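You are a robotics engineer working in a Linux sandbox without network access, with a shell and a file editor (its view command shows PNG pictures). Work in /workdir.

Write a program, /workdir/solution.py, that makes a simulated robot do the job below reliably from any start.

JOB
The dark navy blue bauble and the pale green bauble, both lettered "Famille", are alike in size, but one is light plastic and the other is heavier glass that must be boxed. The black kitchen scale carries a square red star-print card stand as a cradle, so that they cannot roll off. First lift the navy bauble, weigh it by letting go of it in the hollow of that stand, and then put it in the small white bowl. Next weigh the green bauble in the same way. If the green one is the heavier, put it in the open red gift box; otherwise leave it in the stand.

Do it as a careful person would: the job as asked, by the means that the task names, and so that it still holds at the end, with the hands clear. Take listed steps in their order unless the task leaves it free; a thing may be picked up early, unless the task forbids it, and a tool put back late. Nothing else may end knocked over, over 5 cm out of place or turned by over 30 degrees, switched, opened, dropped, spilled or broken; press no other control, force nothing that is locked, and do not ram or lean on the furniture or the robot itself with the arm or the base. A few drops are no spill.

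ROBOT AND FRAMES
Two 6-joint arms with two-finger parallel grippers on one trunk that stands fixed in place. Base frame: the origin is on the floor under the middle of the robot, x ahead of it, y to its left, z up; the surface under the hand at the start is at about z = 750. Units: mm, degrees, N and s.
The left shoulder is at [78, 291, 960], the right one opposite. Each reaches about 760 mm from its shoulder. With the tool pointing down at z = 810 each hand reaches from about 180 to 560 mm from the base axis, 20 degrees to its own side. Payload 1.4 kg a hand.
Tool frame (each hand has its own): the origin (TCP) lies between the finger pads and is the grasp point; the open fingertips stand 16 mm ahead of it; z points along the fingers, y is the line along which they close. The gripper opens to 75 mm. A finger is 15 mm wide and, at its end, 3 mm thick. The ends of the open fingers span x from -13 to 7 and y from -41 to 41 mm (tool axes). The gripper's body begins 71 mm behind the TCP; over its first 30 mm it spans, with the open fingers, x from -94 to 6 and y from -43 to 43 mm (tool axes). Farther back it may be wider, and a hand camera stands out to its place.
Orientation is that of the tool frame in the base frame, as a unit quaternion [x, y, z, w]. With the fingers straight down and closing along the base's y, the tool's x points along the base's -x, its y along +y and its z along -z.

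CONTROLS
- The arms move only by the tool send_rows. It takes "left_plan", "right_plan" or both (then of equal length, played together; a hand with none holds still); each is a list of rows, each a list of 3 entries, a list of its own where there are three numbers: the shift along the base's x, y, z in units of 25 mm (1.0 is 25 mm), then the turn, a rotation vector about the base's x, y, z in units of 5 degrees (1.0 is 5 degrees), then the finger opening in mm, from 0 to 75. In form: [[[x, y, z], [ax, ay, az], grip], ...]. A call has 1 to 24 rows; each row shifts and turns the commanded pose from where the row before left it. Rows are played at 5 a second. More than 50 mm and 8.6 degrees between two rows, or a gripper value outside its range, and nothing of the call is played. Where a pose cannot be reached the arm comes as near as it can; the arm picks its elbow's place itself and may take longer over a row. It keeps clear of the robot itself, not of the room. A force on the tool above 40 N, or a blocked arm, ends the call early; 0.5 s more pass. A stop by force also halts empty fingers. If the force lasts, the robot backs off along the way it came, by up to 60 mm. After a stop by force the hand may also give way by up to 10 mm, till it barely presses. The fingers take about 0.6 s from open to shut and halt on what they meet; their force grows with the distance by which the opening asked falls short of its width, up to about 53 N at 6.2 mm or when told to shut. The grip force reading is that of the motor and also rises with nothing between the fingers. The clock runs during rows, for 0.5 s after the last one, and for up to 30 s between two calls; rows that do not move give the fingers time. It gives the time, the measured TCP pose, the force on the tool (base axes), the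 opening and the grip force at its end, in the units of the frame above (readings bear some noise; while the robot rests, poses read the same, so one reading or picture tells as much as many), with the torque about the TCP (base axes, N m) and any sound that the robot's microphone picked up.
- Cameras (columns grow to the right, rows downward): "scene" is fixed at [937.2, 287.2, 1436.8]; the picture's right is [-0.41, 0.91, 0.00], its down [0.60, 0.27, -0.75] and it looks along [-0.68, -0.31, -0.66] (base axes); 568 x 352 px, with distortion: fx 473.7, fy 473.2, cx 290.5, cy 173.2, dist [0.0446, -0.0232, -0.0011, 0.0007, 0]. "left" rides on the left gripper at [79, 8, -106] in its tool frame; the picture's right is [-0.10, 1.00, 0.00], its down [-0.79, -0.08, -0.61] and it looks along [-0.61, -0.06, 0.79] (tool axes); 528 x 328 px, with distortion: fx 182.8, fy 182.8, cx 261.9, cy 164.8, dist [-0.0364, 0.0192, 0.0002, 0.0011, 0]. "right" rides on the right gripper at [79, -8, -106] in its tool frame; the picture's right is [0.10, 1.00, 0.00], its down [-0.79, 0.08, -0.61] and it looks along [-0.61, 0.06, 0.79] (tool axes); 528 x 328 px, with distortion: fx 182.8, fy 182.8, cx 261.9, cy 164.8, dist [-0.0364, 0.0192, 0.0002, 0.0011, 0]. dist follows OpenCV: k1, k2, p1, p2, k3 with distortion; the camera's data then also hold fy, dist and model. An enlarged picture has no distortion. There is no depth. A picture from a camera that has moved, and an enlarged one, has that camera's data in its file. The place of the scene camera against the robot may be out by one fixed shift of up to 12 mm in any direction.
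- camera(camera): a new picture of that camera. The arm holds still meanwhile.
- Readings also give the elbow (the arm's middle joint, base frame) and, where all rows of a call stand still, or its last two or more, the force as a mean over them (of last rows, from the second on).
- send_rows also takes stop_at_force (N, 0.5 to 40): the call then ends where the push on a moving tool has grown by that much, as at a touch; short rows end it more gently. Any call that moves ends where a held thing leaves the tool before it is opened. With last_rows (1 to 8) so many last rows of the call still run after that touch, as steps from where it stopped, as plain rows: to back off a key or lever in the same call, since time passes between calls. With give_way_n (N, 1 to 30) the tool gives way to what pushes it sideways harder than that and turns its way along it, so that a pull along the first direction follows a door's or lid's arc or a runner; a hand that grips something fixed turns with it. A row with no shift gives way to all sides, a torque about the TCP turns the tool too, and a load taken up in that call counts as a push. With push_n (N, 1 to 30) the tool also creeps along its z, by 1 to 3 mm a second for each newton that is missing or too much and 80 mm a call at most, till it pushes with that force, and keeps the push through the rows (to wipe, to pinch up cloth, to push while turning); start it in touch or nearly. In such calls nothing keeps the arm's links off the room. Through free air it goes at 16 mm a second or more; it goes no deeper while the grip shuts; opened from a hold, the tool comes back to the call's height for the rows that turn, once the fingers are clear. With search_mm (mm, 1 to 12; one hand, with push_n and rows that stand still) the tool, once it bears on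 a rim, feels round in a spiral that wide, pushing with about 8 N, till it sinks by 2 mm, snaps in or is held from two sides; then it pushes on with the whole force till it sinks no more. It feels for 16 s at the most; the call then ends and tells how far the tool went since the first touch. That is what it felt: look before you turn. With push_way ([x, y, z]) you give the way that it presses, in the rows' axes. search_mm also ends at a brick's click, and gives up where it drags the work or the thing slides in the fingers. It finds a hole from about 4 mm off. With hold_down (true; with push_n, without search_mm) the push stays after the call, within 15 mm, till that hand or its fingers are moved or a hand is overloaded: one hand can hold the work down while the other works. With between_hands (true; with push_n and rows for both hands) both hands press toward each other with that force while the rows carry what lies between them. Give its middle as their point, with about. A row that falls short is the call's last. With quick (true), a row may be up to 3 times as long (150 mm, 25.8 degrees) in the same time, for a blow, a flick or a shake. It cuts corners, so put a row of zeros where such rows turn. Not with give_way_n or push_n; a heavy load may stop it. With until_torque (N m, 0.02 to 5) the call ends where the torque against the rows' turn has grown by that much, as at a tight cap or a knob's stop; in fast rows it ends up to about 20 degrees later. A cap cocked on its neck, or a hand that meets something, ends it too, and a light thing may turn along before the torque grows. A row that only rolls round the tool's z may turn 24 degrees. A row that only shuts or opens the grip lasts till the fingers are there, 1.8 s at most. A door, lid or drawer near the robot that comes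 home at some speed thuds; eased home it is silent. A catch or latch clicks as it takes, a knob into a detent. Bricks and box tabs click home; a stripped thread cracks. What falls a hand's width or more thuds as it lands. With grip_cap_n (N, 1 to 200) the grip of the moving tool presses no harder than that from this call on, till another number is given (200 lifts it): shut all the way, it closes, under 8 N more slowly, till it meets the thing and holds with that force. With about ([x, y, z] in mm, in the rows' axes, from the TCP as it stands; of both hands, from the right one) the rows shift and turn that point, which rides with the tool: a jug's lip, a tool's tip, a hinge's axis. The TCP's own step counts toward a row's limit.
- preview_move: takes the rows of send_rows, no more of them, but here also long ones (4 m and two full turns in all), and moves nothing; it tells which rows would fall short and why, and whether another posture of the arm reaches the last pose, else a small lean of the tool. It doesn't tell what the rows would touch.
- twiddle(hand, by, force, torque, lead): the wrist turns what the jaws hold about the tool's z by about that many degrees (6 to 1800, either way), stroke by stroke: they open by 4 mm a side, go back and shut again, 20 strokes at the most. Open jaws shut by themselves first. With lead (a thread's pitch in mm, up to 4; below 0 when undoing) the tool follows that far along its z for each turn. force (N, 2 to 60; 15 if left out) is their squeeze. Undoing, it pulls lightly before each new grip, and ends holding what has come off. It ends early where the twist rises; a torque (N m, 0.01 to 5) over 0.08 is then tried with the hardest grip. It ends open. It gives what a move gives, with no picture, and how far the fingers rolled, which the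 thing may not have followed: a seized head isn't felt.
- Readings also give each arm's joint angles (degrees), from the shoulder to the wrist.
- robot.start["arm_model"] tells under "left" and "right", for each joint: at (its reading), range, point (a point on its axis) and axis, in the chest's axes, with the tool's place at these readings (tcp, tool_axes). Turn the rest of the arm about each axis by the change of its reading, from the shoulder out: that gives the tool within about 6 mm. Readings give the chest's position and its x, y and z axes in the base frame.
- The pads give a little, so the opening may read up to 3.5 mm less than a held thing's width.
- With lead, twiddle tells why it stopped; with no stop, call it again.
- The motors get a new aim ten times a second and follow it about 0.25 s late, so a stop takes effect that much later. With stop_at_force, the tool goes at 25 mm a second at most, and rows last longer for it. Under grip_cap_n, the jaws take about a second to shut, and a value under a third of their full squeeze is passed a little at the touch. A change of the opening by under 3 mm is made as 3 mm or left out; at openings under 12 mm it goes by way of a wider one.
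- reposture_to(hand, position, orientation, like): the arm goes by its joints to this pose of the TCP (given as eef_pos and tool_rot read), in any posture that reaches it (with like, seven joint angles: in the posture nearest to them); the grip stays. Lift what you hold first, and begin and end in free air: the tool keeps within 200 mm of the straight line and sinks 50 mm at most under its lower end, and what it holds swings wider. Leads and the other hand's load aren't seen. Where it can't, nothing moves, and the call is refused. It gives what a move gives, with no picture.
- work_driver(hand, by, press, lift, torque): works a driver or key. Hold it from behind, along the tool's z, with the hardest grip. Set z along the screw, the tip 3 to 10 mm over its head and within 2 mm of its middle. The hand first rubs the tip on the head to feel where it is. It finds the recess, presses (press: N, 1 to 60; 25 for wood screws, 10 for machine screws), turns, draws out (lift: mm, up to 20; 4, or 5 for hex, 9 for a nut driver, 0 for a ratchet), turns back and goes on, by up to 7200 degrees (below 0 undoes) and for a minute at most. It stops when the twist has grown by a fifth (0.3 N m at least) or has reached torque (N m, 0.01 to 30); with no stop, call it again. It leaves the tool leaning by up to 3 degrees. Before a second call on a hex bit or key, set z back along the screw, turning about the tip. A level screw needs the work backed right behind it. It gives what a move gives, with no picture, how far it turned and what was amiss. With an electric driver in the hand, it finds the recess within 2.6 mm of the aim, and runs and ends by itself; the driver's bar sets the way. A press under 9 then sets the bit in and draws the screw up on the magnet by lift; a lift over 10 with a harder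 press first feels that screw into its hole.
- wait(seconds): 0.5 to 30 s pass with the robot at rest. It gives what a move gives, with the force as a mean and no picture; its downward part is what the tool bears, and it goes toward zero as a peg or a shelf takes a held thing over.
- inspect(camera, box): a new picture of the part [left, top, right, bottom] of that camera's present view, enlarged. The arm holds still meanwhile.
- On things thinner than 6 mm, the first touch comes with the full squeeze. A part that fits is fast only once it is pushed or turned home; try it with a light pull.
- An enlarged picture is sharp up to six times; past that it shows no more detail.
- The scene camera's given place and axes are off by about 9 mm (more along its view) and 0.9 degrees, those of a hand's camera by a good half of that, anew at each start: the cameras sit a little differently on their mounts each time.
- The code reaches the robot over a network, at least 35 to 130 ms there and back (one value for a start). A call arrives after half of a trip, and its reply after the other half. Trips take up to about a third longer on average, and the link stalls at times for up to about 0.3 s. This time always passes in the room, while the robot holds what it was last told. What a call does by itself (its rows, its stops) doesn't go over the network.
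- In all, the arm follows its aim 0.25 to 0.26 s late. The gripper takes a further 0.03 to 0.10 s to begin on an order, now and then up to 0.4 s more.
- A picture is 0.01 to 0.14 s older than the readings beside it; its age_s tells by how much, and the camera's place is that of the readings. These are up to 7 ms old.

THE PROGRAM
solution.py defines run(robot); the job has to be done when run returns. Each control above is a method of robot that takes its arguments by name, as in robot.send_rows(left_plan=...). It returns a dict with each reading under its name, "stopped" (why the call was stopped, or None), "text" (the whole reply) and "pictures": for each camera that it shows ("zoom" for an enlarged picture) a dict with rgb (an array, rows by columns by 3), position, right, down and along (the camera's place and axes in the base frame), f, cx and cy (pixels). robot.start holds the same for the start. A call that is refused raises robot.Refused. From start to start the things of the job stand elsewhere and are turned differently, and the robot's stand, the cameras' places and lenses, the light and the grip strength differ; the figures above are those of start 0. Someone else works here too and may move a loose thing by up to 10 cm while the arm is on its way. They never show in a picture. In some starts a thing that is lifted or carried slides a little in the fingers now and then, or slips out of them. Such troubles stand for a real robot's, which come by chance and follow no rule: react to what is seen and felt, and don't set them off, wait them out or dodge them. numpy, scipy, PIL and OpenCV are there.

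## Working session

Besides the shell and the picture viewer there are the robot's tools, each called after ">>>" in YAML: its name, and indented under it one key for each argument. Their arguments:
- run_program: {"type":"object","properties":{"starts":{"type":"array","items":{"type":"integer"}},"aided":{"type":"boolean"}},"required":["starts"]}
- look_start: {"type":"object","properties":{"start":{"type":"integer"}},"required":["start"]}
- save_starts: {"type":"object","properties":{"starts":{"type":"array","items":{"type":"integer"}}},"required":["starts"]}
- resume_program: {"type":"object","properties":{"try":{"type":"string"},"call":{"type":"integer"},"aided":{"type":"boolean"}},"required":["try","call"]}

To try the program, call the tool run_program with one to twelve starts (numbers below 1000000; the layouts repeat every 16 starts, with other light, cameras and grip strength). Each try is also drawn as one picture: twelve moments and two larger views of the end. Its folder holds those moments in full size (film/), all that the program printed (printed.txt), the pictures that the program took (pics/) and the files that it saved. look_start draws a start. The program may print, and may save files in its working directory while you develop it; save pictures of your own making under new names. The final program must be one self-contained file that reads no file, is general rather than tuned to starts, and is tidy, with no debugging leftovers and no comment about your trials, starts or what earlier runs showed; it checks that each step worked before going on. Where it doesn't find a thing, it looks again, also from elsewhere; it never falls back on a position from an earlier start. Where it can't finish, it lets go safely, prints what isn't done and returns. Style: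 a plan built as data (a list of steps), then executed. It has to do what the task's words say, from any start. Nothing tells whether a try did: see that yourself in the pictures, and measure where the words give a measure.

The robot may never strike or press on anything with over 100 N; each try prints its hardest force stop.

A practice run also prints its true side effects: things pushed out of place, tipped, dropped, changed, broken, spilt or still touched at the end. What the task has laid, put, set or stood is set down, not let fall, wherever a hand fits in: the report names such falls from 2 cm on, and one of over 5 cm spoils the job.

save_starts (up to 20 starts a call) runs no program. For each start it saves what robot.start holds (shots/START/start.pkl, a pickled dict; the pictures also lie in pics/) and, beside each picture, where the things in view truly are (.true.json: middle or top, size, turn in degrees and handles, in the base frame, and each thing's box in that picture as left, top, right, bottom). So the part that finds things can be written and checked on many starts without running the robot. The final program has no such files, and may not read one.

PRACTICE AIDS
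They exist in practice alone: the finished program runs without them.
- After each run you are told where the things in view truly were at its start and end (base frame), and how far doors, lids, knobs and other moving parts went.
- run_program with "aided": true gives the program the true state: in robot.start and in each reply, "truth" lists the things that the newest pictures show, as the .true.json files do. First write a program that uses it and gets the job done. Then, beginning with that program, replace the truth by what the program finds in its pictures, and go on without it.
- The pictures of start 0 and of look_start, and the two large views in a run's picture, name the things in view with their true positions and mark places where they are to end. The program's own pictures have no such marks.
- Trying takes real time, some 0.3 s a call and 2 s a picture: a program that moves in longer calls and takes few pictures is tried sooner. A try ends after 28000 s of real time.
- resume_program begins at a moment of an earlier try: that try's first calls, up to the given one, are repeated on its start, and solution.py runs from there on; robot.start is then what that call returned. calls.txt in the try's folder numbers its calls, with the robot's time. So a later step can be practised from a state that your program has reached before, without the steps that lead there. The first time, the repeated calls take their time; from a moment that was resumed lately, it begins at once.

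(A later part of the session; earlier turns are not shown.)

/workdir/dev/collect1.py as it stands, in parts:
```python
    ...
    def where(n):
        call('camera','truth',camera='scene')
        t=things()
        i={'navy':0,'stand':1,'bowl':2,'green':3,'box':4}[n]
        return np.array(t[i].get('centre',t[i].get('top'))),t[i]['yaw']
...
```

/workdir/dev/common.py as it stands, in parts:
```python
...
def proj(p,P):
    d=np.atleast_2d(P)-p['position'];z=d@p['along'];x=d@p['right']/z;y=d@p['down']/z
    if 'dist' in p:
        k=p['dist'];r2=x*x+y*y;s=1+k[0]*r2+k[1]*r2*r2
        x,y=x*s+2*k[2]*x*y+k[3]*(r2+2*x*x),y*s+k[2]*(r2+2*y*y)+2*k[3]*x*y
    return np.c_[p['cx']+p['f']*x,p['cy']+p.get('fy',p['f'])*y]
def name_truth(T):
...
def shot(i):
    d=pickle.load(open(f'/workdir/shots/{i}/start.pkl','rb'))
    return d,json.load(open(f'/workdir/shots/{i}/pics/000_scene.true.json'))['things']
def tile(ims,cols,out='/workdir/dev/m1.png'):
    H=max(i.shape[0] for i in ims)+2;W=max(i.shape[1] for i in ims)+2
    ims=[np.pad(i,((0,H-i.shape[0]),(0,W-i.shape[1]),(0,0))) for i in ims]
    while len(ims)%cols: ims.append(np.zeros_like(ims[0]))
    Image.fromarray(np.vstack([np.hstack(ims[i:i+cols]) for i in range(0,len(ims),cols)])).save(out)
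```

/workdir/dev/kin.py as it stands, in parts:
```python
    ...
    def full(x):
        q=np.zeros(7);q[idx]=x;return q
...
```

View /workdir/dev/m1.png

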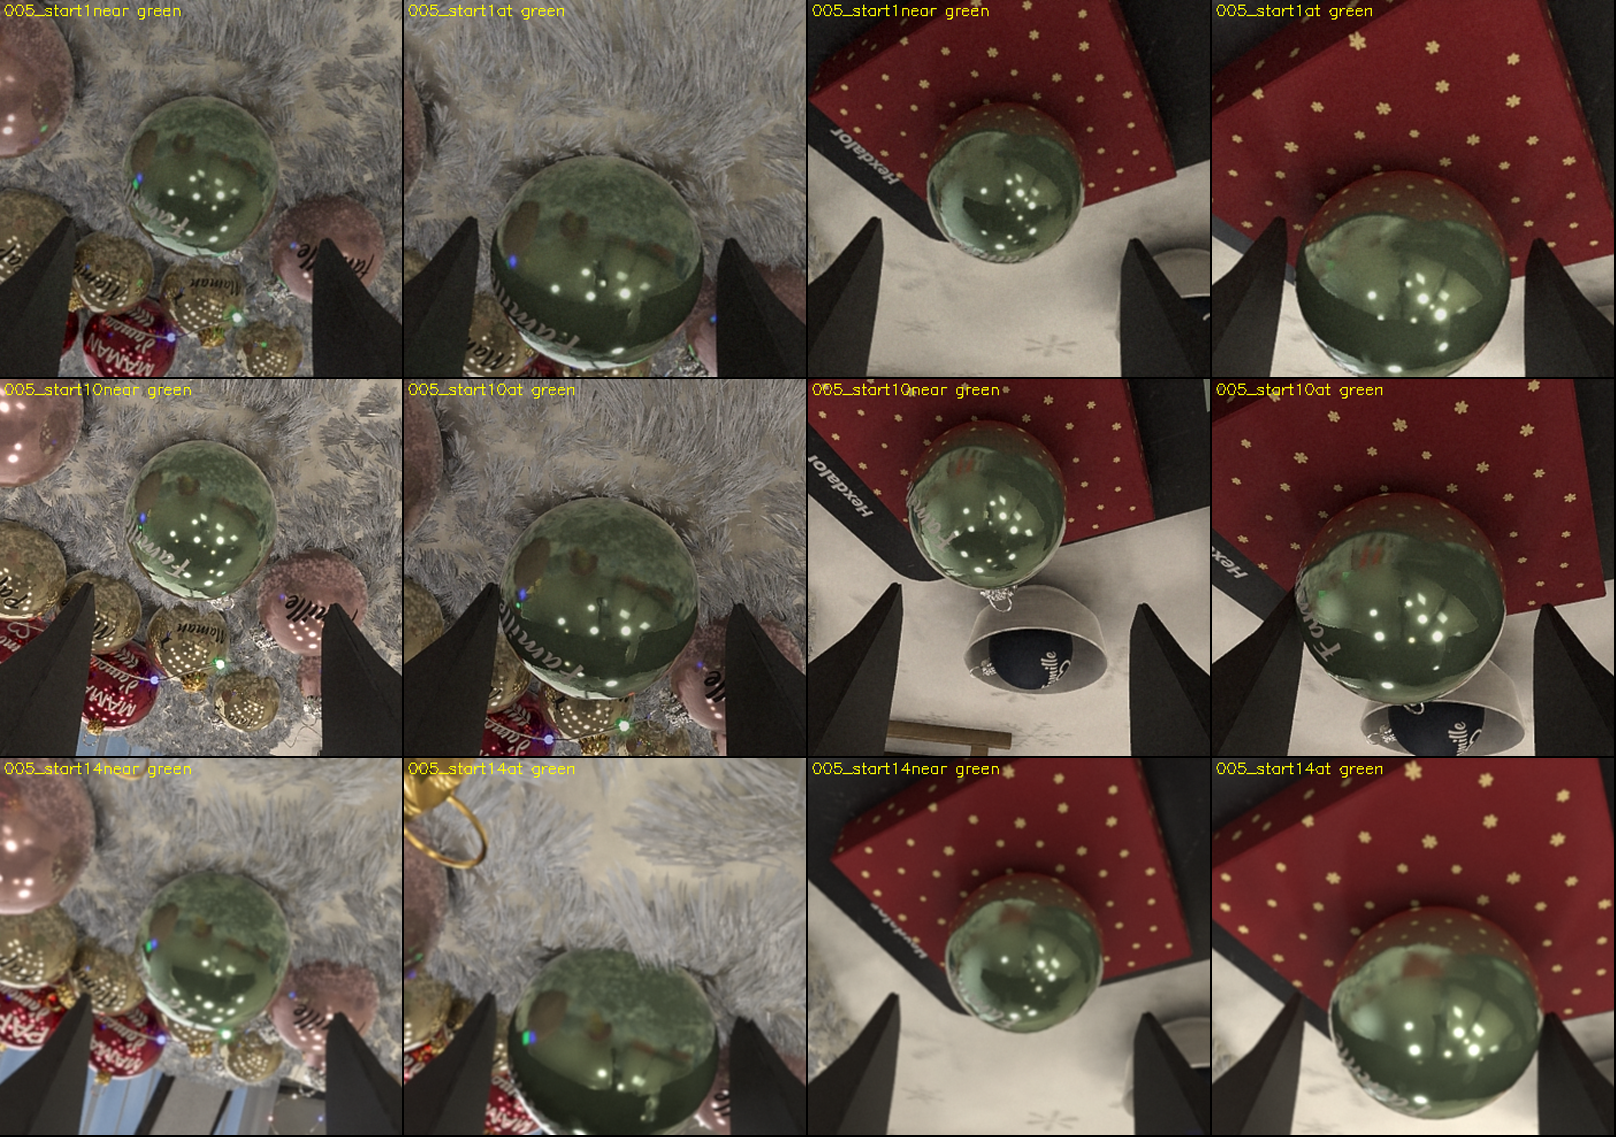

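```bash
cd /workdir; cat > dev/percep.py <<'E'
from dataclasses import dataclass, replace

import cv2
import numpy as np
from scipy.ndimage import gaussian_filter1d
from scipy.spatial.transform import Rotation

TABLE = 750.0
RADIUS = 30.0
UP = np.array([0.0, 0.0, 1.0])


# ---------------------------------------------------------------- geometry

def unit(v):
    return v / np.maximum(np.linalg.norm(v, axis=-1, keepdims=True), 1e-9)


def ramp(x, zero, one):
    """0 at `zero`, 1 at `one`, straight in between and flat beyond."""
    return np.clip((x - zero) / (one - zero), 0.0, 1.0)


def yawed(degrees):
    return Rotation.from_euler("z", degrees, degrees=True).as_matrix()


def circle(count, radius=1.0):
    a = np.arange(count) * 2 * np.pi / count
    return radius * np.column_stack([np.cos(a), np.sin(a), np.zeros(count)])


def lattice(xs, ys, zs):
    return np.stack(np.meshgrid(xs, ys, zs, indexing="ij"), -1).reshape(-1, 3).astype(float)


def across(rays):
    """Two unit vectors square to each ray and to each other."""
    first = unit(np.cross(rays, [0.31, 0.95, 0.05]))
    return first, np.cross(unit(rays), first)


@dataclass(frozen=True)
class Pose:
    at: np.ndarray
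    axes: np.ndarray

    def to_base(self, points):
        return self.at + np.asarray(points) @ self.axes.T

    def to_local(self, points):
        return (np.asarray(points) - self.at) @ self.axes

    def shifted(self, by):
        return replace(self, at=self.at + by)

    @property
    def yaw(self):
        return np.degrees(np.arctan2(self.axes[1, 0], self.axes[0, 0]))


# ---------------------------------------------------------------- pictures

def white_of(picture):
    """The colour that white has in this camera, green being 1."""
    rgb = picture["rgb"].reshape(-1, 3).astype(float)
    rgb = rgb[rgb.max(1) < 250]
    white = np.median(rgb[rgb.min(1) >= np.percentile(rgb.min(1), 85)], axis=0)
    return white / white[1]


class View:
    """A picture that is read at points of the base frame."""

    def __init__(self, picture, white, shift=0.0):
        self.picture = picture
        self.eye = np.asarray(picture["position"], float) + shift
        self.axes = np.array([picture["right"], picture["down"], picture["along"]], float)
        self.rgb = cv2.GaussianBlur((picture["rgb"] / white).astype(np.float32), (0, 0), 0.7)
        soft = np.log(cv2.GaussianBlur(self.rgb, (0, 0), 1.2) + 6)
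        self.warm = soft[..., 0] - soft[..., 1]
        self.cool = soft[..., 2] - soft[..., 1]
        self.light = soft.mean(2) - np.percentile(soft.mean(2), 97)
        self.hidden = np.zeros(self.light.shape, np.float32)

    def project(self, points):
        local = ((points - self.eye) @ self.axes.T).astype(np.float32)
        depth = np.maximum(local[..., 2], 1.0)
        x, y = np.clip(local[..., 0] / depth, -3, 3), np.clip(local[..., 1] / depth, -3, 3)
        pic = self.picture
        if "dist" in pic:
            k1, k2, p1, p2 = (float(k) for k in pic["dist"][:4])
            r2 = np.minimum(x * x + y * y, 3.2)
            gain = 1 + r2 * (k1 + k2 * r2)
            x, y = (x * gain + 2 * p1 * x * y + p2 * (r2 + 2 * x * x),
                    y * gain + 2 * p2 * x * y + p1 * (r2 + 2 * y * y))
        return np.stack([pic["cx"] + pic["f"] * x, pic["cy"] + pic.get("fy", pic["f"]) * y], -1)

    def read(self, layer, points):
        """The layer's values at the points; NaN where they are out of sight."""
        layer = layer.astype(np.float32)
        layer[self.hidden > 0] = np.nan
        pixels = self.project(points).reshape(-1, 2).astype(np.float32)
        count = len(pixels)
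        pixels = np.pad(pixels, ((0, -count % 1024), (0, 0))).reshape(-1, 1024, 2)
        values = cv2.remap(layer, pixels, None, cv2.INTER_LINEAR, borderValue=(np.nan,) * 4)
        return values.reshape((-1,) + layer.shape[2:])[:count].reshape(points.shape[:-1] + layer.shape[2:])

    def share(self, layer, points, weights=1.0):
        """Mean of a layer over each row of points; what is out of sight counts half, as zero."""
        values = self.read(layer, points)
        weights = np.broadcast_to(weights, values.shape)
        seen = np.isfinite(values)
        total = (weights * np.where(seen, 1.0, 0.5)).sum(-1)
        return (weights * np.nan_to_num(values)).sum(-1) / np.maximum(total, 1e-6)

    def hide(self, points):
        """Leave out the part of the picture that the points span."""
        hull = cv2.convexHull(np.round(self.project(points)).astype(np.int32))
        cv2.fillConvexPoly(self.hidden, hull, 1.0)

    @property
    def red(self):
        return ramp(self.warm, 0.3, 0.55)


# ---------------------------------------------------------------- things
#
# A thing tells how well a picture suits it at given places (likeness), where its outline runs
# (outline: points and outward normals), and what an outline looks like (edge: from colours
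# along the normals).

def slope(profiles, step):
    """Change of the colours over 1 mm along each normal."""
    return np.gradient(gaussian_filter1d(profiles, 0.35 / step, axis=1), step, axis=1)


def segment(start, end, outward, eye, spacing=3.0):
    count = max(2, int(np.linalg.norm(end - start) / spacing))
    points = start + np.linspace(0.06, 0.94, count)[:, None] * (end - start)
    normals = unit(np.cross(end - start, points - eye))
    return points, normals * np.sign(normals @ outward)[:, None]


def joined(parts):
    return tuple(np.concatenate(column) for column in zip(*parts))


class Thing:
    yaws = (0.0,)
    turns = (0.0, 0.0, 0.0)
    least_likeness = 0.3
    least_support = 0.5
    spacing = 6.0


class Bauble(Thing):
    heights = (TABLE + 52.0,)

    def __init__(self, name):
        self.name = name

    def likeness(self, view, centres, yaw):
        first, second = across(centres - view.eye)

        def disc(rings):
            flat = np.concatenate(rings)
            return centres[:, None] + flat[:, :1] * first[:, None] + flat[:, 1:2] * second[:, None]

        colour = self.colour(view)
        inside = view.share(colour, disc([circle(6, 8), circle(12, 17), circle(18, 24)]))
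        return inside - view.share(colour, disc([circle(24, 39)]))

    def outline(self, pose, eye):
        ray = pose.at - eye
        first, second = across(ray)
        lean = RADIUS / np.linalg.norm(ray)
        ring = circle(120)
        normals = np.sqrt(1 - lean ** 2) * (ring[:, :1] * first + ring[:, 1:2] * second) - lean * unit(ray)
        return pose.at + RADIUS * normals, normals


class NavyBauble(Bauble):
    def colour(self, view):
        return ramp(view.cool, 0.09, 0.16) * ramp(view.warm, -0.36, -0.26) * ramp(view.warm, 0.12, 0.03) \
            * ramp(view.light, -0.6, -0.95)

    def edge(self, profiles, step):
        change = slope(profiles, step)
        level = profiles.mean(2) + 12
        return np.maximum(change.mean(2), 0) / level * 6 + np.maximum(change[..., 0] - change[..., 2], 0) / level * 8


class GreenBauble(Bauble):
    def colour(self, view):
        return ramp(view.warm, -0.02, -0.07) * ramp(view.warm, -0.5, -0.35) * ramp(view.cool, -0.03, -0.1)

    def edge(self, profiles, step):
        change = slope(profiles, step)
        level = profiles.mean(2) + 20
        greyer = np.maximum(change[..., 0] + change[..., 2] - 2 * change[..., 1], 0)
        return (np.abs(change.mean(2)) * 5 + greyer * 7) / level


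class RedBlock(Thing):
    """A square block; its origin is the middle of its top."""
    yaws = tuple(np.arange(-45.0, 45.0, 15.0))
    turns = (3.0, 3.0, 10.0)
    spacing = 8.0
    SIDES = np.array([[1.0, 0, 0], [0, 1.0, 0], [-1.0, 0, 0], [0, -1.0, 0]])

    def edge(self, profiles, step):
        change = slope(profiles, step)
        return np.maximum(change[..., 1] - change[..., 0], 0) / 12

    def rim(self, half, z, count):
        along = np.linspace(-0.8, 0.8, count)[:, None] * half
        return np.array([half * side + along * np.cross(UP, side) + z * UP for side in self.SIDES])

    def faces_seen(self, local_eyes):
        return local_eyes @ self.SIDES.T - self.half

    def wall_outline(self, pose, eye):
        """The lower and upright edges of the red walls that face the eye."""
        seen = self.faces_seen(pose.to_local(eye)) > 3
        parts = []
        for i in np.flatnonzero(seen):
            side, along = self.SIDES[i], np.cross(UP, self.SIDES[i])
            ends = [self.half * (side + sign * along) for sign in (-1, 1)]
            foot = -self.depth * UP
            parts.append(segment(*pose.to_base([ends[0] + foot, ends[1] + foot]), pose.axes @ -UP, eye))
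            for end, sign in zip(ends, (-1, 1)):
                if not seen[(i + sign) % 4]:
                    parts.append(segment(*pose.to_base([end, end + foot]), pose.axes @ (sign * along), eye))
        return parts, seen

    def top_edge(self, pose, eye, i, half, sign):
        side, along = self.SIDES[i], np.cross(UP, self.SIDES[i])
        ends = pose.to_base([half * (side - along), half * (side + along)])
        return segment(*ends, pose.axes @ (sign * side), eye)


class Stand(RedBlock):
    name = "red card stand"
    half, depth = 54.5, 21.0
    heights = (TABLE + 41.0,)

    def likeness(self, view, centres, yaw):
        def share(layer, points):
            return view.share(layer, centres[:, None] + points.reshape(-1, 3) @ yawed(yaw).T)

        top = share(view.red, np.concatenate([self.rim(48, 0, 5), self.rim(34, 0, 3)], 1))
        plate = (1 - view.red) * ramp(view.light, -0.25, -0.7)
        return top * share(plate, self.rim(72, -19, 5))

    def outline(self, pose, eye):
        parts, seen = self.wall_outline(pose, eye)
        return joined(parts + [self.top_edge(pose, eye, i, self.half, 1) for i in np.flatnonzero(~seen)])


class GiftBox(RedBlock):
    name = "gift box"
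    half, depth = 50.5, 72.0
    heights = (TABLE + 72.0,)

    def likeness(self, view, centres, yaw):
        turn = yawed(yaw)

        def share(layer, points, weights=1.0):
            return view.share(layer, centres[:, None] + points.reshape(-1, 3) @ turn.T, weights)

        walls = np.concatenate([self.rim(self.half, z, 4) for z in (-10, -34, -58)], 1)
        facing = np.repeat(np.maximum(self.faces_seen((view.eye - centres) @ turn), 0), walls.shape[1], 1)
        lining = ramp(view.warm, 0.4, 0.25) * ramp(view.light, -2.2, -1.6)
        opening = share(lining, np.concatenate([self.rim(42, 0, 4), self.rim(20, 0, 2)], 1))
        beside = share(view.red, np.concatenate([self.rim(64, 8, 4), self.rim(64, -72, 4)], 1))
        return share(view.red, walls, facing) * opening ** 2 - 0.5 * beside

    def outline(self, pose, eye):
        parts, _ = self.wall_outline(pose, eye)
        return joined(parts + [self.top_edge(pose, eye, i, self.half - 1.2, -1) for i in range(4)])


class Bowl(Thing):
    """Its origin is the middle of its rim."""
    name = "white bowl"
    rim = 48.0
    heights = (TABLE + 48.5,)
    turns = (3.0, 3.0, 0.0)
    spacing = 3.0
    least_likeness = 0.2

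    def likeness(self, view, centres, yaw):
        grey = np.log(view.rgb.mean(2) + 10)
        rough = cv2.blur(np.abs(cv2.Laplacian(cv2.GaussianBlur(grey, (0, 0), 0.8), cv2.CV_32F)), (3, 3))
        china = ramp(view.light, -1.2, -0.8) * ramp(np.hypot(view.warm, view.cool), 0.2, 0.12) \
            * ramp(rough, 0.05, 0.025)
        plain = view.share(china, centres[:, None] + np.concatenate([circle(4, 15), circle(8, 34)]))
        kept = plain > 0.4
        score = np.zeros(len(centres))
        if kept.any():
            outward = circle(32)
            ring = centres[kept][:, None] + self.rim * outward

            def step(direction):
                change = view.read(grey, ring + 2 * direction) - view.read(grey, ring - 2 * direction)
                return ramp(np.abs(np.nan_to_num(change)), 0.0, 0.07)

            score[kept] = plain[kept] * (step(outward) - step(np.cross(UP, outward))).mean(1)
        return score

    def outline(self, pose, eye):
        outward = circle(120) @ pose.axes.T
        points = pose.at + self.rim * outward
        normals = unit(np.cross(np.cross(pose.axes[:, 2], outward), points - eye))
        return points, normals * np.sign((normals * outward).sum(1))[:, None]

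    def edge(self, profiles, step):
        change = slope(profiles, step).mean(2) / (profiles.mean(2) + 10)
        return np.maximum(change, -0.3 * change) * 30


# ---------------------------------------------------------------- finding things

def edge_table(view, thing, pose, reach):
    """Edge strength (0 to 1) along the normals of the outline that is in sight."""
    points, normals = thing.outline(pose, view.eye)
    step = max(0.25, 0.5 * np.linalg.norm(pose.at - view.eye) / view.picture["f"])
    offsets = np.arange(-int(reach / step), int(reach / step) + 1) * step
    profiles = view.read(view.rgb, points[:, None] + offsets[:, None] * normals[:, None])
    with np.errstate(invalid="ignore"):
        strength = thing.edge(profiles, step)
    seen = np.isfinite(strength[:, len(offsets) // 2])
    strength = np.nan_to_num(strength)
    strength = strength / (1 + strength)
    lever = np.cross(points - pose.at, normals) * np.radians(1)
    return strength[seen], offsets, np.hstack([normals, lever])[seen], seen.mean()


def fit(view, thing, start, reach=12.0, slack=25.0):
    """Lay the thing's outline on the picture's edges. Gives the pose and the share borne out."""
    random = np.random.default_rng(0)
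    spread = np.maximum([slack] * 3 + list(thing.turns), 1e-3)
    change = np.zeros(6)

    def posed():
        return Pose(start.at + change[:3], Rotation.from_rotvec(change[3:], degrees=True).as_matrix() @ start.axes)

    for span in (reach, reach / 2, 3.0, 3.0):
        strength, offsets, lines, in_sight = edge_table(view, thing, posed(), span + 1.5)
        if in_sight < 0.3:
            return start, 0.0
        rows, step = np.arange(len(lines)), offsets[1] - offsets[0]
        scatter = np.linalg.cholesky(np.linalg.inv(lines.T @ lines / len(lines) + np.diag((span / spread) ** 2 / 4)))
        best = np.zeros(6)
        for width in span * np.array([0.35, 0.25, 0.15, 0.1, 0.06, 0.04, 0.02]):
            table = gaussian_filter1d(strength, max(0.5 * width / step, 0.5), axis=1)
            trials = best + width * random.standard_normal((600, 6)) @ scatter.T
            columns = np.round((trials @ lines.T - offsets[0]) / step).astype(int)
            score = np.where((columns >= 0) & (columns < len(offsets)),
                             table[rows, np.clip(columns, 0, len(offsets) - 1)], 0).mean(1)
            score -= 0.003 * (((change + trials) / spread) ** 2).sum(1)
            best = trials[np.argsort(score)[-12:]].mean(0)
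        change += best
    strength, offsets, _, _ = edge_table(view, thing, posed(), 3.0)
    close = np.abs(offsets) <= max(0.8, offsets[1] - offsets[0])
    return posed(), float((strength[:, close].max(1) > 0.25).mean()) if len(strength) else 0.0


def search(view, thing, low, high):
    """Rough poses of the thing between two corners of the table, the likeliest first."""
    centres = lattice(*(np.arange(a, b, thing.spacing) for a, b in zip(low, high)), thing.heights)
    centres = centres[np.isfinite(view.read(view.light, centres)) | (view.read(view.hidden, centres) != 0)]
    scores = np.array([thing.likeness(view, centres, yaw) for yaw in thing.yaws])
    score, turn = scores.max(0), scores.argmax(0)
    found = []
    while len(found) < 3 and score.max() > 0:
        i = score.argmax()
        found.append((Pose(centres[i], yawed(thing.yaws[turn[i]])), score[i]))
        score[np.linalg.norm(centres - centres[i], axis=1) < 50] = 0
    return found


NAVY, GREEN = NavyBauble("navy bauble"), GreenBauble("green bauble")
STAND, BOX, BOWL = Stand(), GiftBox(), Bowl()
E
cat > dev/t_scene.py <<'E'
from common import *
from percep import *
import time,sys
TH=dict(navy=NAVY,green=GREEN,stand=STAND,box=BOX,bowl=BOWL)
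ims=[]
for i in [int(a) for a in sys.argv[1:]] or range(20):
    d,T=shot(i);p=d['pictures']['scene'];v=View(p,white_of(p));im=cv2.resize(p['rgb'],None,fx=1.5,fy=1.5)
    tr=name_truth(T);s=f'{i:2d}';t0=time.time()
    for n,th in TH.items():
        f=search(v,th,(130,-550),(800,600))
        pose,sup=fit(v,th,f[0][0],slack=10)
        e=np.linalg.norm(f[0][0].at[:2]-tr[n][:2]) if n in tr else -1
        s+=f' | {n} {f[0][1]:.2f}/{f[1][1] if len(f)>1 else 0:.2f} e{e:3.0f} s{sup:.2f}'
        for u in v.project(th.outline(pose,v.eye)[0]): cv2.circle(im,tuple(int(round(a*1.5+.25)) for a in u),0,(0,255,255),-1)
    print(s,f'{time.time()-t0:.1f}s');ims.append(im)
tile(ims[:6],2)
E
cd dev; python3 t_scene.py
```

```text
 0 | navy 0.77/0.66 e  3 s0.98 | green 0.82/0.10 e 12 s0.52 | stand 0.80/0.30 e 16 s0.90 | box 0.69/0.42 e 14 s0.57 | bowl 0.51/0.35 e 17 s0.76 1.4s
 1 | navy 0.76/0.53 e 39 s0.90 | green 0.83/0.15 e 18 s0.58 | stand 0.87/0.51 e 48 s0.59 | box 0.74/0.68 e 36 s0.52 | bowl 0.49/0.32 e 51 s0.70 1.4s
 2 | navy 0.84/0.71 e 25 s1.00 | green 0.83/0.10 e 16 s0.88 | stand 0.82/0.51 e 27 s0.74 | box 0.77/0.60 e 23 s0.49 | bowl 0.58/0.41 e 24 s0.87 1.2s
 3 | navy 0.84/0.67 e 60 s0.93 | green 0.88/0.10 e 47 s0.65 | stand 0.80/0.53 e 58 s0.70 | box 0.80/0.70 e 63 s0.54 | bowl 0.44/0.27 e 55 s0.83 1.3s
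 4 | navy 0.75/0.70 e416 s0.67 | green 0.91/0.14 e 13 s0.56 | stand 0.82/0.37 e 16 s0.70 | box 0.81/0.51 e 23 s0.62 | bowl 0.57/0.34 e 17 s0.68 1.3s
 5 | navy 0.68/0.52 e 18 s0.97 | green 0.93/0.15 e 26 s0.67 | stand 0.95/0.37 e 25 s0.58 | box 0.72/0.59 e 22 s0.63 | bowl 0.77/0.30 e 26 s0.89 1.3s
 6 | navy 0.71/0.70 e500 s1.00 | green 0.88/0.07 e 25 s0.59 | stand 0.87/0.39 e 19 s0.71 | box 0.77/0.62 e 27 s0.47 | bowl 0.60/0.33 e 19 s0.75 1.3s
 7 | navy 0.76/0.72 e 17 s1.00 | green 0.85/0.12 e  5 s0.91 | stand 0.76/0.42 e  5 s0.82 | box 0.85/0.44 e 11 s0.70 | bowl 0.59/0.34 e 14 s0.83 1.3s
 8 | navy 0.80/0.70 e 21 s0.98 | green 0.86/0.13 e  8 s0.60 | stand 0.71/0.47 e 15 s0.85 | box 0.83/0.54 e 11 s0.67 | bowl 0.55/0.32 e  6 s0.74 1.3s
 9 | navy 0.81/0.68 e 18 s0.90 | green 0.91/0.09 e  9 s0.68 | stand 0.97/0.39 e 11 s0.73 | box 0.97/0.55 e 13 s0.53 | bowl 0.68/0.30 e  9 s0.86 1.4s
10 | navy 0.66/0.62 e 13 s0.93 | green 0.84/0.20 e 14 s0.42 | stand 0.88/0.53 e 17 s0.71 | box 0.89/0.86 e -1 s0.38 | bowl 0.71/0.32 e 24 s0.63 1.3s
11 | navy 0.83/0.75 e 13 s0.91 | green 0.86/0.16 e 13 s0.83 | stand 0.99/0.40 e 13 s0.83 | box 0.81/0.53 e 15 s0.64 | bowl 0.60/0.29 e 12 s0.72 1.4s
12 | navy 0.88/0.58 e 10 s0.95 | green 0.83/0.09 e  4 s0.89 | stand 0.80/0.49 e 21 s0.75 | box 0.80/0.39 e  3 s0.55 | bowl 0.57/0.42 e  4 s0.87 1.3s
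13 | navy 0.75/0.65 e  2 s0.93 | green 0.85/0.14 e 12 s0.90 | stand 0.80/0.43 e 15 s0.80 | box 0.78/0.43 e 19 s0.70 | bowl 0.56/0.36 e 21 s0.96 1.3s
14 | navy 0.75/0.72 e543 s0.80 | green 0.84/0.04 e 14 s0.51 | stand 0.75/0.38 e 21 s0.74 | box 0.80/0.71 e431 s0.17 | bowl 0.59/0.34 e 11 s0.76 1.4s
15 | navy 0.73/0.66 e 14 s0.91 | green 0.89/0.08 e  7 s0.64 | stand 0.79/0.32 e  8 s0.74 | box 0.97/0.76 e 12 s0.45 | bowl 0.52/0.31 e 19 s0.68 1.3s
16 | navy 0.82/0.61 e 14 s0.88 | green 0.87/0.07 e 13 s0.83 | stand 0.80/0.45 e 20 s0.82 | box 0.94/0.47 e 11 s0.71 | bowl 0.60/0.39 e 22 s0.90 1.2s
17 | navy 0.70/0.67 e  7 s0.97 | green 0.90/0.16 e  5 s0.65 | stand 0.99/0.39 e  9 s0.75 | box 0.81/0.65 e  7 s0.31 | bowl 0.60/0.35 e  9 s0.72 1.4s
18 | navy 0.60/0.42 e 18 s0.92 | green 0.94/0.20 e 18 s0.49 | stand 0.99/0.38 e 17 s0.52 | box 0.64/0.54 e  9 s0.52 | bowl 0.64/0.38 e 30 s0.72 1.3s
19 | navy 0.84/0.57 e 19 s0.89 | green 0.89/0.10 e 13 s0.76 | stand 0.80/0.41 e 17 s0.79 | box 0.89/0.45 e 10 s0.66 | bowl 0.67/0.32 e 15 s0.91 1.2s
```

```bash
cd /workdir/dev; cat > t_maps.py <<'E'
from common import *
from percep import *
ims=[]
for i in (4,6,14,10):
    d,T=shot(i);p=d['pictures']['scene'];v=View(p,white_of(p))
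    im=p['rgb'].copy()
    m=(np.dstack([v.red,GREEN.colour(v),NAVY.colour(v)])*255).astype(np.uint8)
    for th,c in ((NAVY,(0,255,255)),(BOX,(255,255,0)),(BOWL,(255,0,255))):
        for k,(f,s) in enumerate(search(v,th,(130,-550),(800,600))):
            u=v.project(f.at).astype(int);cv2.putText(im,f'{s:.2f}',tuple(u),0,.4,c,1);cv2.circle(im,tuple(u),2,c,-1)
    ims+= [cv2.resize(im,None,fx=1.2,fy=1.2),cv2.resize(m,None,fx=1.2,fy=1.2)]
tile(ims,2)
E
python3 t_maps.py
```

```text
(no output)
```

View /workdir/dev/m1.png

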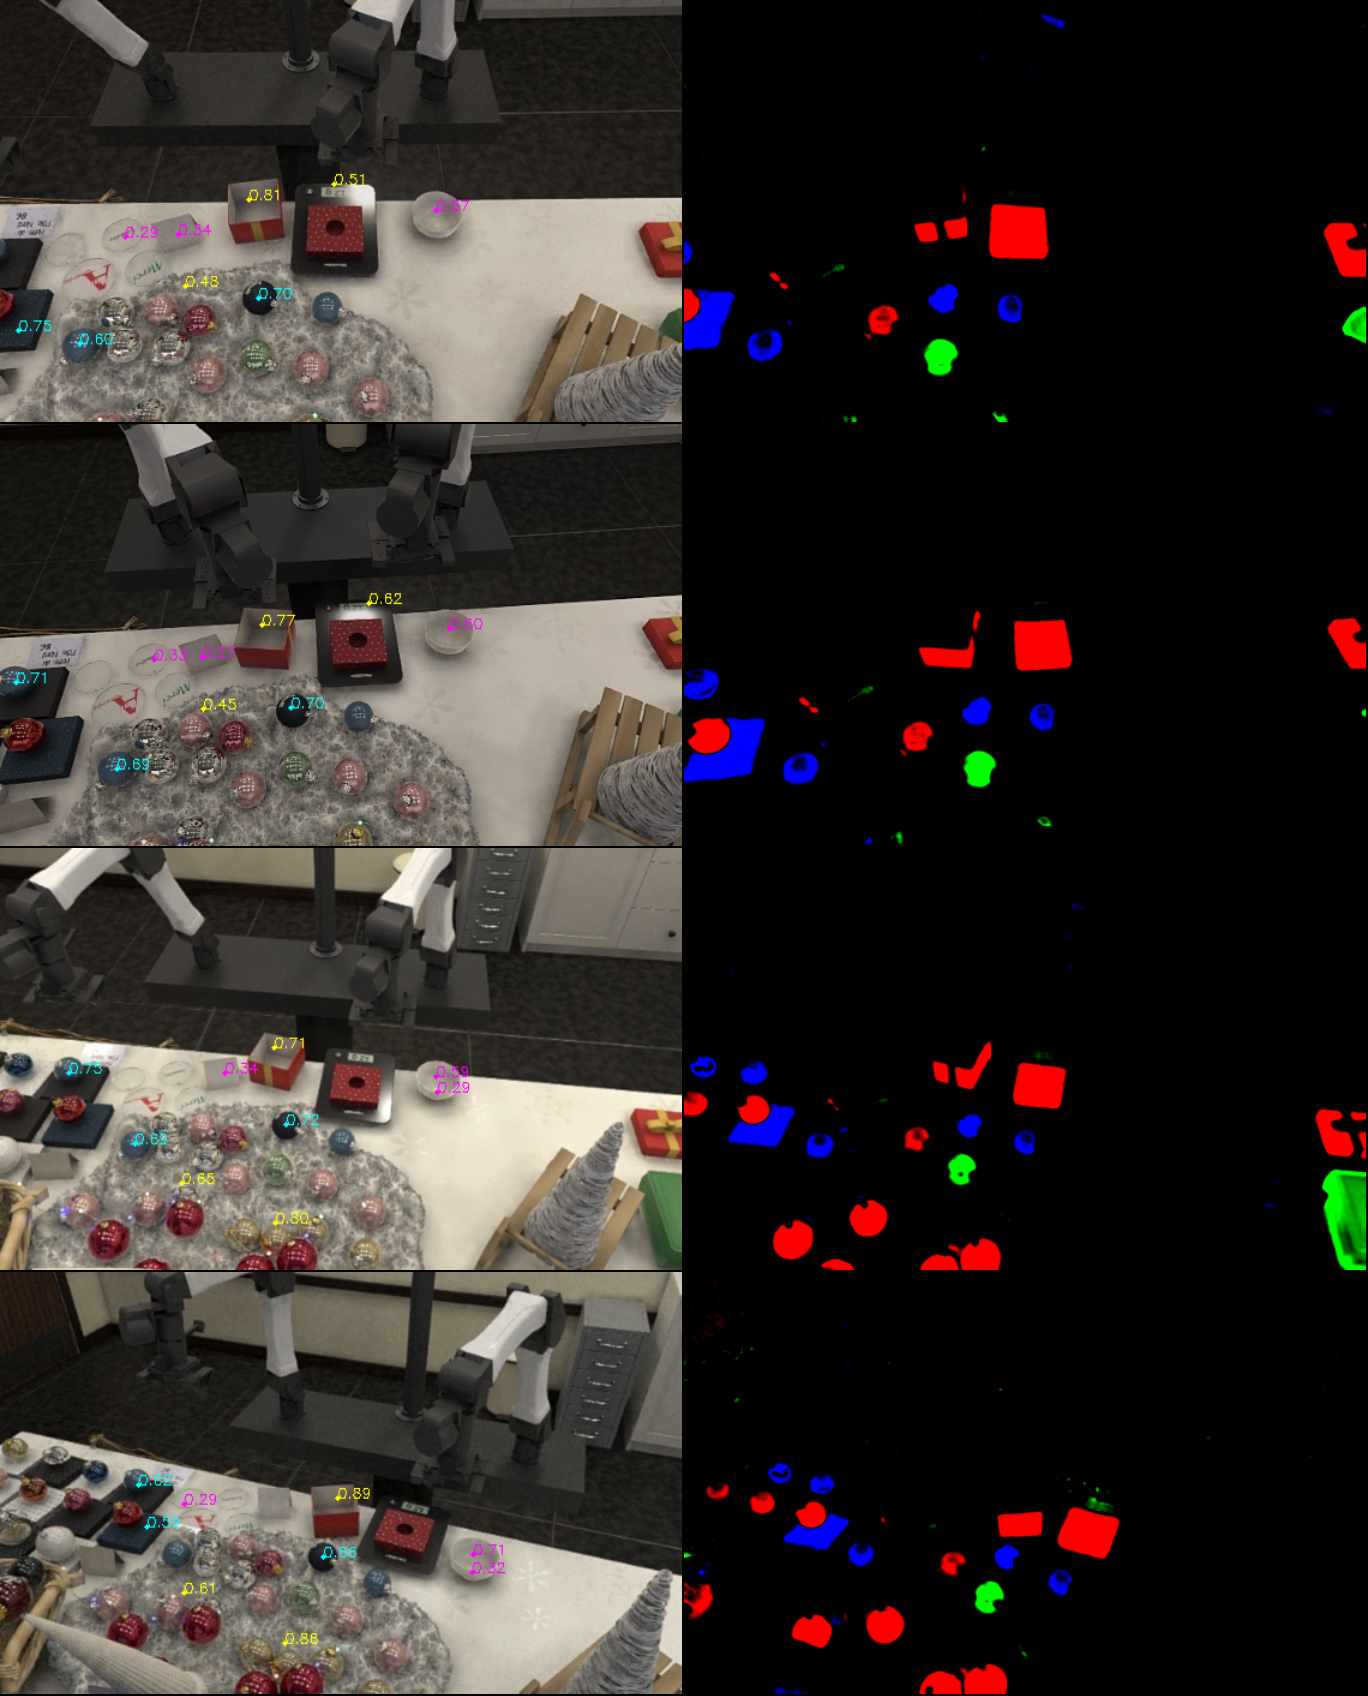

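```bash
cd /workdir/dev; cat > t_col.py <<'E'
from common import *
from percep import *
np.set_printoptions(precision=2)
def stats(v,c,r=20):
    a,b=across(c-v.eye);fl=np.concatenate([circle(10,r*.4),circle(20,r*.7),circle(30,r)]);P=c+fl[:,:1]*a+fl[:,1:2]*b
    return ' '.join(n+str(np.nanpercentile(v.read(getattr(v,n),P),[20,50,80])) for n in('warm','cool','light'))
for i in (1,4,10,14):
    d,T=shot(i);p=d['pictures']['scene'];v=View(p,white_of(p));tr=name_truth(T)
    g=search(v,GREEN,(130,-550),(800,600))[0][0].at; off=g-tr['green']
    print(i,'navy ',stats(v,tr['navy']+off));print(i,'steel',stats(v,tr['navy']+off+[8,117,-28]))
    print(i,'box  ',stats(v,np.r_[[340,-109] if i==1 else tr['box'][:2] if 'box' in tr else [318,-87],822]+off,25))
for run in ['004_start0','005_start1','005_start3','005_start10','005_start14']:
    L=pickle.load(open(f'../runs/{run}/log.pkl','rb'))
    W={}
    for name,tag,k,r,prev in L:
        if name=='camera' and tag=='park': W[k['camera']]=white_of(r['pictures'][k['camera']])
        if name=='inspect' and tag in('at navy','at stand'):
            h=k['camera'];v=View(r['pictures']['zoom'],W[h])
            print(run,h,tag,stats(v,np.array(prev[h+'_eef_pos']),16),W[h])
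E
python3 t_col.py
```

```text
1 navy  warm[-0.08 -0.06 -0.03] cool[0.13 0.2  0.28] light[-2.07 -1.86 -1.41]
1 steel warm[-0.22 -0.19 -0.14] cool[0.13 0.17 0.19] light[-1.19 -1.01 -0.83]
1 box   warm[0.03 0.06 0.07] cool[-0.02 -0.01  0.  ] light[-1.01 -0.83 -0.68]
4 navy  warm[-0.09 -0.08 -0.06] cool[0.16 0.18 0.21] light[-1.76 -1.58 -1.37]
4 steel warm[-0.23 -0.21 -0.2 ] cool[0.15 0.18 0.2 ] light[-0.98 -0.84 -0.73]
4 box   warm[0.03 0.04 0.05] cool[-0.    0.02  0.04] light[-0.86 -0.72 -0.61]
10 navy  warm[-0.09 -0.07 -0.06] cool[0.13 0.19 0.22] light[-1.9  -1.6  -1.39]
10 steel warm[-0.23 -0.2  -0.11] cool[0.1  0.17 0.2 ] light[-1.09 -0.84 -0.67]
10 box   warm[0.05 0.07 0.09] cool[-0.01  0.    0.01] light[-0.84 -0.75 -0.64]
14 navy  warm[-0.1  -0.08 -0.07] cool[0.16 0.19 0.23] light[-1.91 -1.6  -1.4 ]
14 steel warm[-0.24 -0.21 -0.19] cool[0.16 0.18 0.2 ] light[-1.12 -0.89 -0.72]
14 box   warm[0.03 0.05 0.07] cool[-0.01  0.    0.02] light[-0.88 -0.81 -0.72]
004_start0 right at navy warm[-0.11 -0.07 -0.  ] cool[-0.    0.15  0.19] light[-1.7  -1.57 -0.62] [1.03 1.   0.93]
004_start0 right at stand warm[-0.08 -0.03  0.  ] cool[-0.02  0.08  0.18] light[-1.9  -1.41 -0.54] [1.03 1.   0.93]
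004_start0 left at navy warm[-0.1  -0.08 -0.01] cool[0.02 0.18 0.21] light[-1.79 -1.53 -0.73] [1.04 1.   0.92]
004_start0 right at stand warm[-0.15 -0.13 -0.12] cool[-0.24 -0.22 -0.2 ] light[-1.17 -0.91 -0.67] [1.03 1.   0.93]
005_start1 right at navy warm[-0.08 -0.04  0.  ] cool[-0.    0.09  0.17] light[-1.7  -1.42 -0.38] [1.05 1.   0.92]
005_start1 right at stand warm[-0.08 -0.03  0.01] cool[-0.01  0.11  0.19] light[-1.79 -1.41 -0.36] [1.05 1.   0.92]
005_start1 left at navy warm[-0.1  -0.08 -0.06] cool[0.14 0.18 0.2 ] light[-1.8  -1.56 -1.32] [1.08 1.   0.89]
005_start1 right at stand warm[-0.14 -0.13 -0.11] cool[-0.24 -0.22 -0.2 ] light[-1.05 -0.71 -0.6 ] [1.05 1.   0.92]
005_start3 right at navy warm[-0.09 -0.03 -0.  ] cool[-0.01  0.08  0.19] light[-1.57 -1.21 -0.32] [1.04 1.   0.97]
005_start3 right at stand warm[-0.08 -0.06 -0.  ] cool[0.   0.13 0.19] light[-1.77 -1.57 -0.67] [1.04 1.   0.97]
005_start3 left at navy warm[-0.12 -0.09 -0.02] cool[0.03 0.15 0.2 ] light[-1.88 -1.47 -0.42] [1.03 1.   0.9 ]
005_start3 right at stand warm[0.14 0.42 0.92] cool[-0.03  0.01  0.1 ] light[-1.92 -1.51 -1.19] [1.04 1.   0.97]
005_start10 right at navy warm[-0.08 -0.04 -0.01] cool[-0.    0.09  0.16] light[-1.86 -1.45 -0.39] [1.07 1.   0.93]
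005_start10 right at stand warm[-0.07 -0.03 -0.01] cool[0.01 0.1  0.15] light[-1.89 -1.66 -0.84] [1.07 1.   0.93]
005_start10 left at navy warm[-0.11 -0.07 -0.01] cool[0.01 0.14 0.19] light[-1.51 -1.27 -0.4 ] [1.   1.   0.94]
005_start10 right at stand warm[-0.14 -0.13 -0.08] cool[-0.24 -0.21 -0.11] light[-1.35 -0.89 -0.55] [1.07 1.   0.93]
005_start14 right at navy warm[-0.08 -0.06 -0.01] cool[0.   0.14 0.16] light[-1.83 -1.76 -1.13] [1.05 1.   0.92]
005_start14 right at stand warm[-0.06  0.03  0.41] cool[0.01 0.16 0.17] light[-2.12 -1.91 -1.7 ] [1.05 1.   0.92]
005_start14 left at navy warm[-0.1  -0.08 -0.  ] cool[0.01 0.14 0.18] light[-1.69 -1.5  -0.37] [1.03 1.   0.92]
005_start14 right at stand warm[-0.12 -0.11  0.11] cool[-0.23 -0.22 -0.2 ] light[-1.02 -0.7  -0.55] [1.05 1.   0.92]
```

```bash
cd /workdir/dev; python3 - <<'E'
s=open('percep.py').read()
s=s.replace('''        return ramp(view.cool, 0.09, 0.16) * ramp(view.warm, -0.36, -0.26) * ramp(view.warm, 0.12, 0.03) \\
            * ramp(view.light, -0.6, -0.95)''','''        hue = ramp(view.cool, 0.06, 0.13) * ramp(view.warm, -0.19, -0.13) * ramp(view.warm, 0.08, 0.0)
        return hue * ramp(view.light, -0.8, -1.15)''')
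s=s.replace('''        lining = ramp(view.warm, 0.4, 0.25) * ramp(view.light, -2.2, -1.6)
        opening = share(lining, np.concatenate([self.rim(42, 0, 4), self.rim(20, 0, 2)], 1))
        beside = share(view.red, np.concatenate([self.rim(64, 8, 4), self.rim(64, -72, 4)], 1))
        return share(view.red, walls, facing) * opening ** 2 - 0.5 * beside
''','''        lining = ramp(np.hypot(view.warm - 0.05, view.cool), 0.22, 0.12) * ramp(view.light, -1.9, -1.4) \\
            * ramp(view.rough, 0.08, 0.04)
        opening = share(lining, np.concatenate([self.rim(41, 0, 4), self.rim(20, 0, 2)], 1))
        paper = np.maximum(view.red, ramp(view.cool, -0.3, -0.5))
        before = share(view.red, self.rim(66, -72, 12), facing)
        return share(paper, walls, facing) * opening - 0.7 * before
''')
s=s.replace('''        rough = cv2.blur(np.abs(cv2.Laplacian(cv2.GaussianBlur(grey, (0, 0), 0.8), cv2.CV_32F)), (3, 3))
''','').replace("ramp(rough, 0.05","ramp(view.rough, 0.05")
s=s.replace('''        self.hidden = np.zeros''','''        self.rough = cv2.blur(np.abs(cv2.Laplacian(soft.mean(2), cv2.CV_32F)), (3, 3))
        self.hidden = np.zeros''')
s=s.replace('''# ---------------------------------------------------------------- finding things
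''','''class Fingers(Thing):
    """The fingers as their own hand's camera sees them; the origin is the TCP."""
    BACK = np.array([0.0, 6, 12, 20, 30, 40])
    THICK = np.array([3.2, 4.2, 5.8, 8.0, 11.3, 15.0])

    def __init__(self, gap):
        self.gap = gap

    def ridges(self, side):
        """The outer edge of the straight side and the inner edge of the slanted side."""
        z = 16 - self.BACK
        outer = np.column_stack([np.full(len(z), 6.5), side * (self.gap / 2 + self.THICK), z])
        inner = np.column_stack([-6.5 - self.BACK, np.full(len(z), side * self.gap / 2), z])
        return outer, inner

    def outline(self, pose, eye):
        parts = []
        for side in (-1, 1):
            outer, inner = (pose.to_base(ridge) for ridge in self.ridges(side))
            outward = side * pose.axes[:, 1]
            for ridge, way in ((outer, outward), (inner, -outward)):
                parts += [segment(a, b, way, eye, 1.5) for a, b in zip(ridge, ridge[1:])]
            corner = pose.to_base([6.5, side * self.gap / 2, 16])
            parts.append(segment(corner, outer[0], pose.axes[:, 2], eye, 0.3))
            parts.append(segment(corner, inner[0], -outward, eye, 2.0))
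        return joined(parts)

    def edge(self, profiles, step):
        return np.maximum(slope(profiles, step).mean(2), 0) / 12


# ---------------------------------------------------------------- finding things
''')
open('percep.py','w').write(s)
E
python3 t_scene.py | sed 's/green[^|]*|//; s/stand[^|]*|//'
cat > t_fing.py <<'E'
from common import *
from percep import *
ims=[];res={'left':[],'right':[]}
for run in ['004_start0','005_start1','005_start3','005_start10','005_start14']:
    L=pickle.load(open(f'../runs/{run}/log.pkl','rb'))
    W={}
    for name,tag,k,r,prev in L:
        if name=='camera' and tag=='park': W[k['camera']]=white_of(r['pictures'][k['camera']])
        if name=='inspect' and tag in('park','near navy','at navy','near green'):
            h=k['camera'];p=r['pictures']['zoom'];v=View(p,W[h])
            tool=Pose(np.array(prev[h+'_eef_pos']),Rotation.from_quat(prev[h+'_tool_rot']).as_matrix())
            F=Fingers(prev[h+'_finger_gap']);pose,sup=fit(v,F,tool,reach=12,slack=10)
            print(run,h,tag,tool.to_local(pose.at),f'{sup:.2f}')
            if tag=='park':
                im=cv2.resize(p['rgb'][160:,70:470],None,fx=2,fy=2,interpolation=cv2.INTER_CUBIC)
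                for u in v.project(F.outline(pose,v.eye)[0]): cv2.circle(im,tuple(int(round(a*2+.5)) for a in u-[70,160]),1,(255,0,0),-1)
                ims.append(im)
tile(ims[:6],2)
E
python3 t_fing.py | sort -k1,2 -s
```

```text
 0 | navy 0.82/0.16 e  3 s0.98 |   box 0.63/0.41 e 18 s0.55 | bowl 0.51/0.35 e 17 s0.76 1.4s
 1 | navy 0.82/0.13 e 39 s0.90 |   box 0.86/0.39 e 29 s0.51 | bowl 0.49/0.36 e 51 s0.70 1.4s
 2 | navy 0.90/0.18 e 25 s1.00 |   box 0.71/0.57 e 19 s0.50 | bowl 0.58/0.41 e 24 s0.87 1.3s
 3 | navy 0.89/0.18 e 60 s0.93 |   box 0.68/0.56 e 53 s0.54 | bowl 0.44/0.35 e 55 s0.83 1.6s
 4 | navy 0.78/0.17 e 19 s0.81 |   box 0.71/0.47 e 15 s0.60 | bowl 0.57/0.35 e 17 s0.68 1.4s
 5 | navy 0.79/0.06 e 18 s0.97 |   box 0.71/0.50 e 22 s0.63 | bowl 0.77/0.41 e 26 s0.89 1.4s
 6 | navy 0.77/0.17 e 23 s0.87 |   box 0.69/0.44 e 27 s0.45 | bowl 0.60/0.36 e 19 s0.75 1.5s
 7 | navy 0.84/0.18 e 17 s1.00 |   box 0.80/0.41 e 11 s0.70 | bowl 0.59/0.37 e 14 s0.83 1.3s
 8 | navy 0.87/0.28 e 21 s0.98 |   box 0.90/0.39 e 11 s0.67 | bowl 0.55/0.33 e  6 s0.74 1.3s
 9 | navy 0.88/0.17 e 14 s0.91 |   box 0.97/0.40 e 13 s0.53 | bowl 0.68/0.33 e  9 s0.86 1.4s
10 | navy 0.76/0.21 e 13 s0.93 |   box 0.77/0.67 e -1 s0.16 | bowl 0.71/0.36 e 24 s0.63 1.4s
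11 | navy 0.87/0.16 e 13 s0.91 |   box 0.81/0.49 e 15 s0.64 | bowl 0.60/0.31 e 12 s0.72 1.5s
12 | navy 0.91/0.14 e 10 s0.95 |   box 0.73/0.45 e  5 s0.55 | bowl 0.57/0.45 e  4 s0.87 1.4s
13 | navy 0.85/0.20 e  2 s0.93 |   box 0.67/0.40 e 25 s0.70 | bowl 0.56/0.42 e 21 s0.96 1.3s
14 | navy 0.81/0.19 e 28 s0.87 |   box 0.68/0.68 e435 s0.08 | bowl 0.59/0.36 e 11 s0.76 1.6s
15 | navy 0.80/0.13 e 11 s0.92 |   box 0.85/0.41 e 12 s0.45 | bowl 0.52/0.32 e 19 s0.68 1.5s
16 | navy 0.89/0.21 e 14 s0.88 |   box 0.74/0.41 e 12 s0.70 | bowl 0.60/0.48 e 22 s0.90 1.3s
17 | navy 0.79/0.15 e  7 s0.97 |   box 0.80/0.43 e  7 s0.31 | bowl 0.60/0.35 e  9 s0.72 1.6s
18 | navy 0.73/0.06 e 13 s0.92 |   box 0.70/0.40 e 18 s0.52 | bowl 0.64/0.45 e 30 s0.72 1.4s
19 | navy 0.91/0.10 e 19 s0.89 |   box 0.70/0.42 e 10 s0.66 | bowl 0.67/0.37 e 15 s0.91 1.4s
004_start0 left park [1.  1.5 0.8] 0.97
004_start0 left near navy [ 1.4  1.5 -1.7] 0.91
004_start0 left at navy [ 1.2  1.4 -2.2] 0.89
004_start0 right park [-2.   1.4 -0.3] 0.99
004_start0 right near navy [-2.4  1.1 -5.1] 0.86
004_start0 right at navy [-2.9  1.8 -2.7] 0.94
004_start0 right near green [-2.1  0.6 -3.8] 0.86
004_start0 right near green [-3.   1.  -3.6] 0.87
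005_start1 left park [ 4.2  2.4 -6.7] 0.96
005_start1 left near navy [ 4.1  3.1 -8.4] 0.90
005_start1 left at navy [ 4.6  2.7 -9.7] 0.85
005_start1 right park [ 3.  -0.6 -8. ] 0.90
005_start1 right near navy [ 2.9  0.3 -8.9] 0.88
005_start1 right at navy [ 0.7  0.2 -8.5] 0.94
005_start1 right near green [ 0.6  1.1 -5.1] 0.96
005_start1 right near green [ 0.5 -0.  -7.9] 0.96
005_start10 left park [ 3.2  2.5 -7.9] 0.97
005_start10 left near navy [ 3.6  3.  -9.9] 0.88
005_start10 left at navy [ 3.3  3.2 -9. ] 0.94
005_start10 right park [3.  2.3 0.6] 0.93
005_start10 right near navy [ 3.4  3.6 -3.1] 0.91
005_start10 right at navy [ 3.4  3.7 -3.1] 0.85
005_start10 right near green [3.3 3.8 0.3] 0.94
005_start10 right near green [ 3.1  3.7 -1.2] 0.99
005_start14 left park [-1.1  0.5 -1.1] 0.93
005_start14 left near navy [-0.9  0.6 -3.5] 0.92
005_start14 left at navy [-0.9  0.6 -4.6] 0.90
005_start14 right park [-3.2  5.4 -7.6] 0.85
005_start14 right near navy [-3.7  4.4 -8.7] 0.93
005_start14 right at navy [-4.8  4.7 -7.6] 1.00
005_start14 right near green [-4.5  4.8 -9.1] 0.91
005_start14 right near green [-5.   4.8 -7.4] 0.98
005_start3 left park [ 5.  -5.7 -9.3] 0.90
005_start3 left near navy [ 5.  -5.4 -9.1] 0.86
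005_start3 left at navy [ 4.9 -5.2 -9.7] 0.82
005_start3 right park [ 0.6 -1.6 -1.5] 0.96
005_start3 right near navy [-0.6  0.  -4.1] 0.91
005_start3 right at navy [ 0. -1. -2.] 0.97
005_start3 right near green [-1.  -0.6 -1.3] 0.98
005_start3 right near green [-0.8 -0.7 -4.5] 0.83
```

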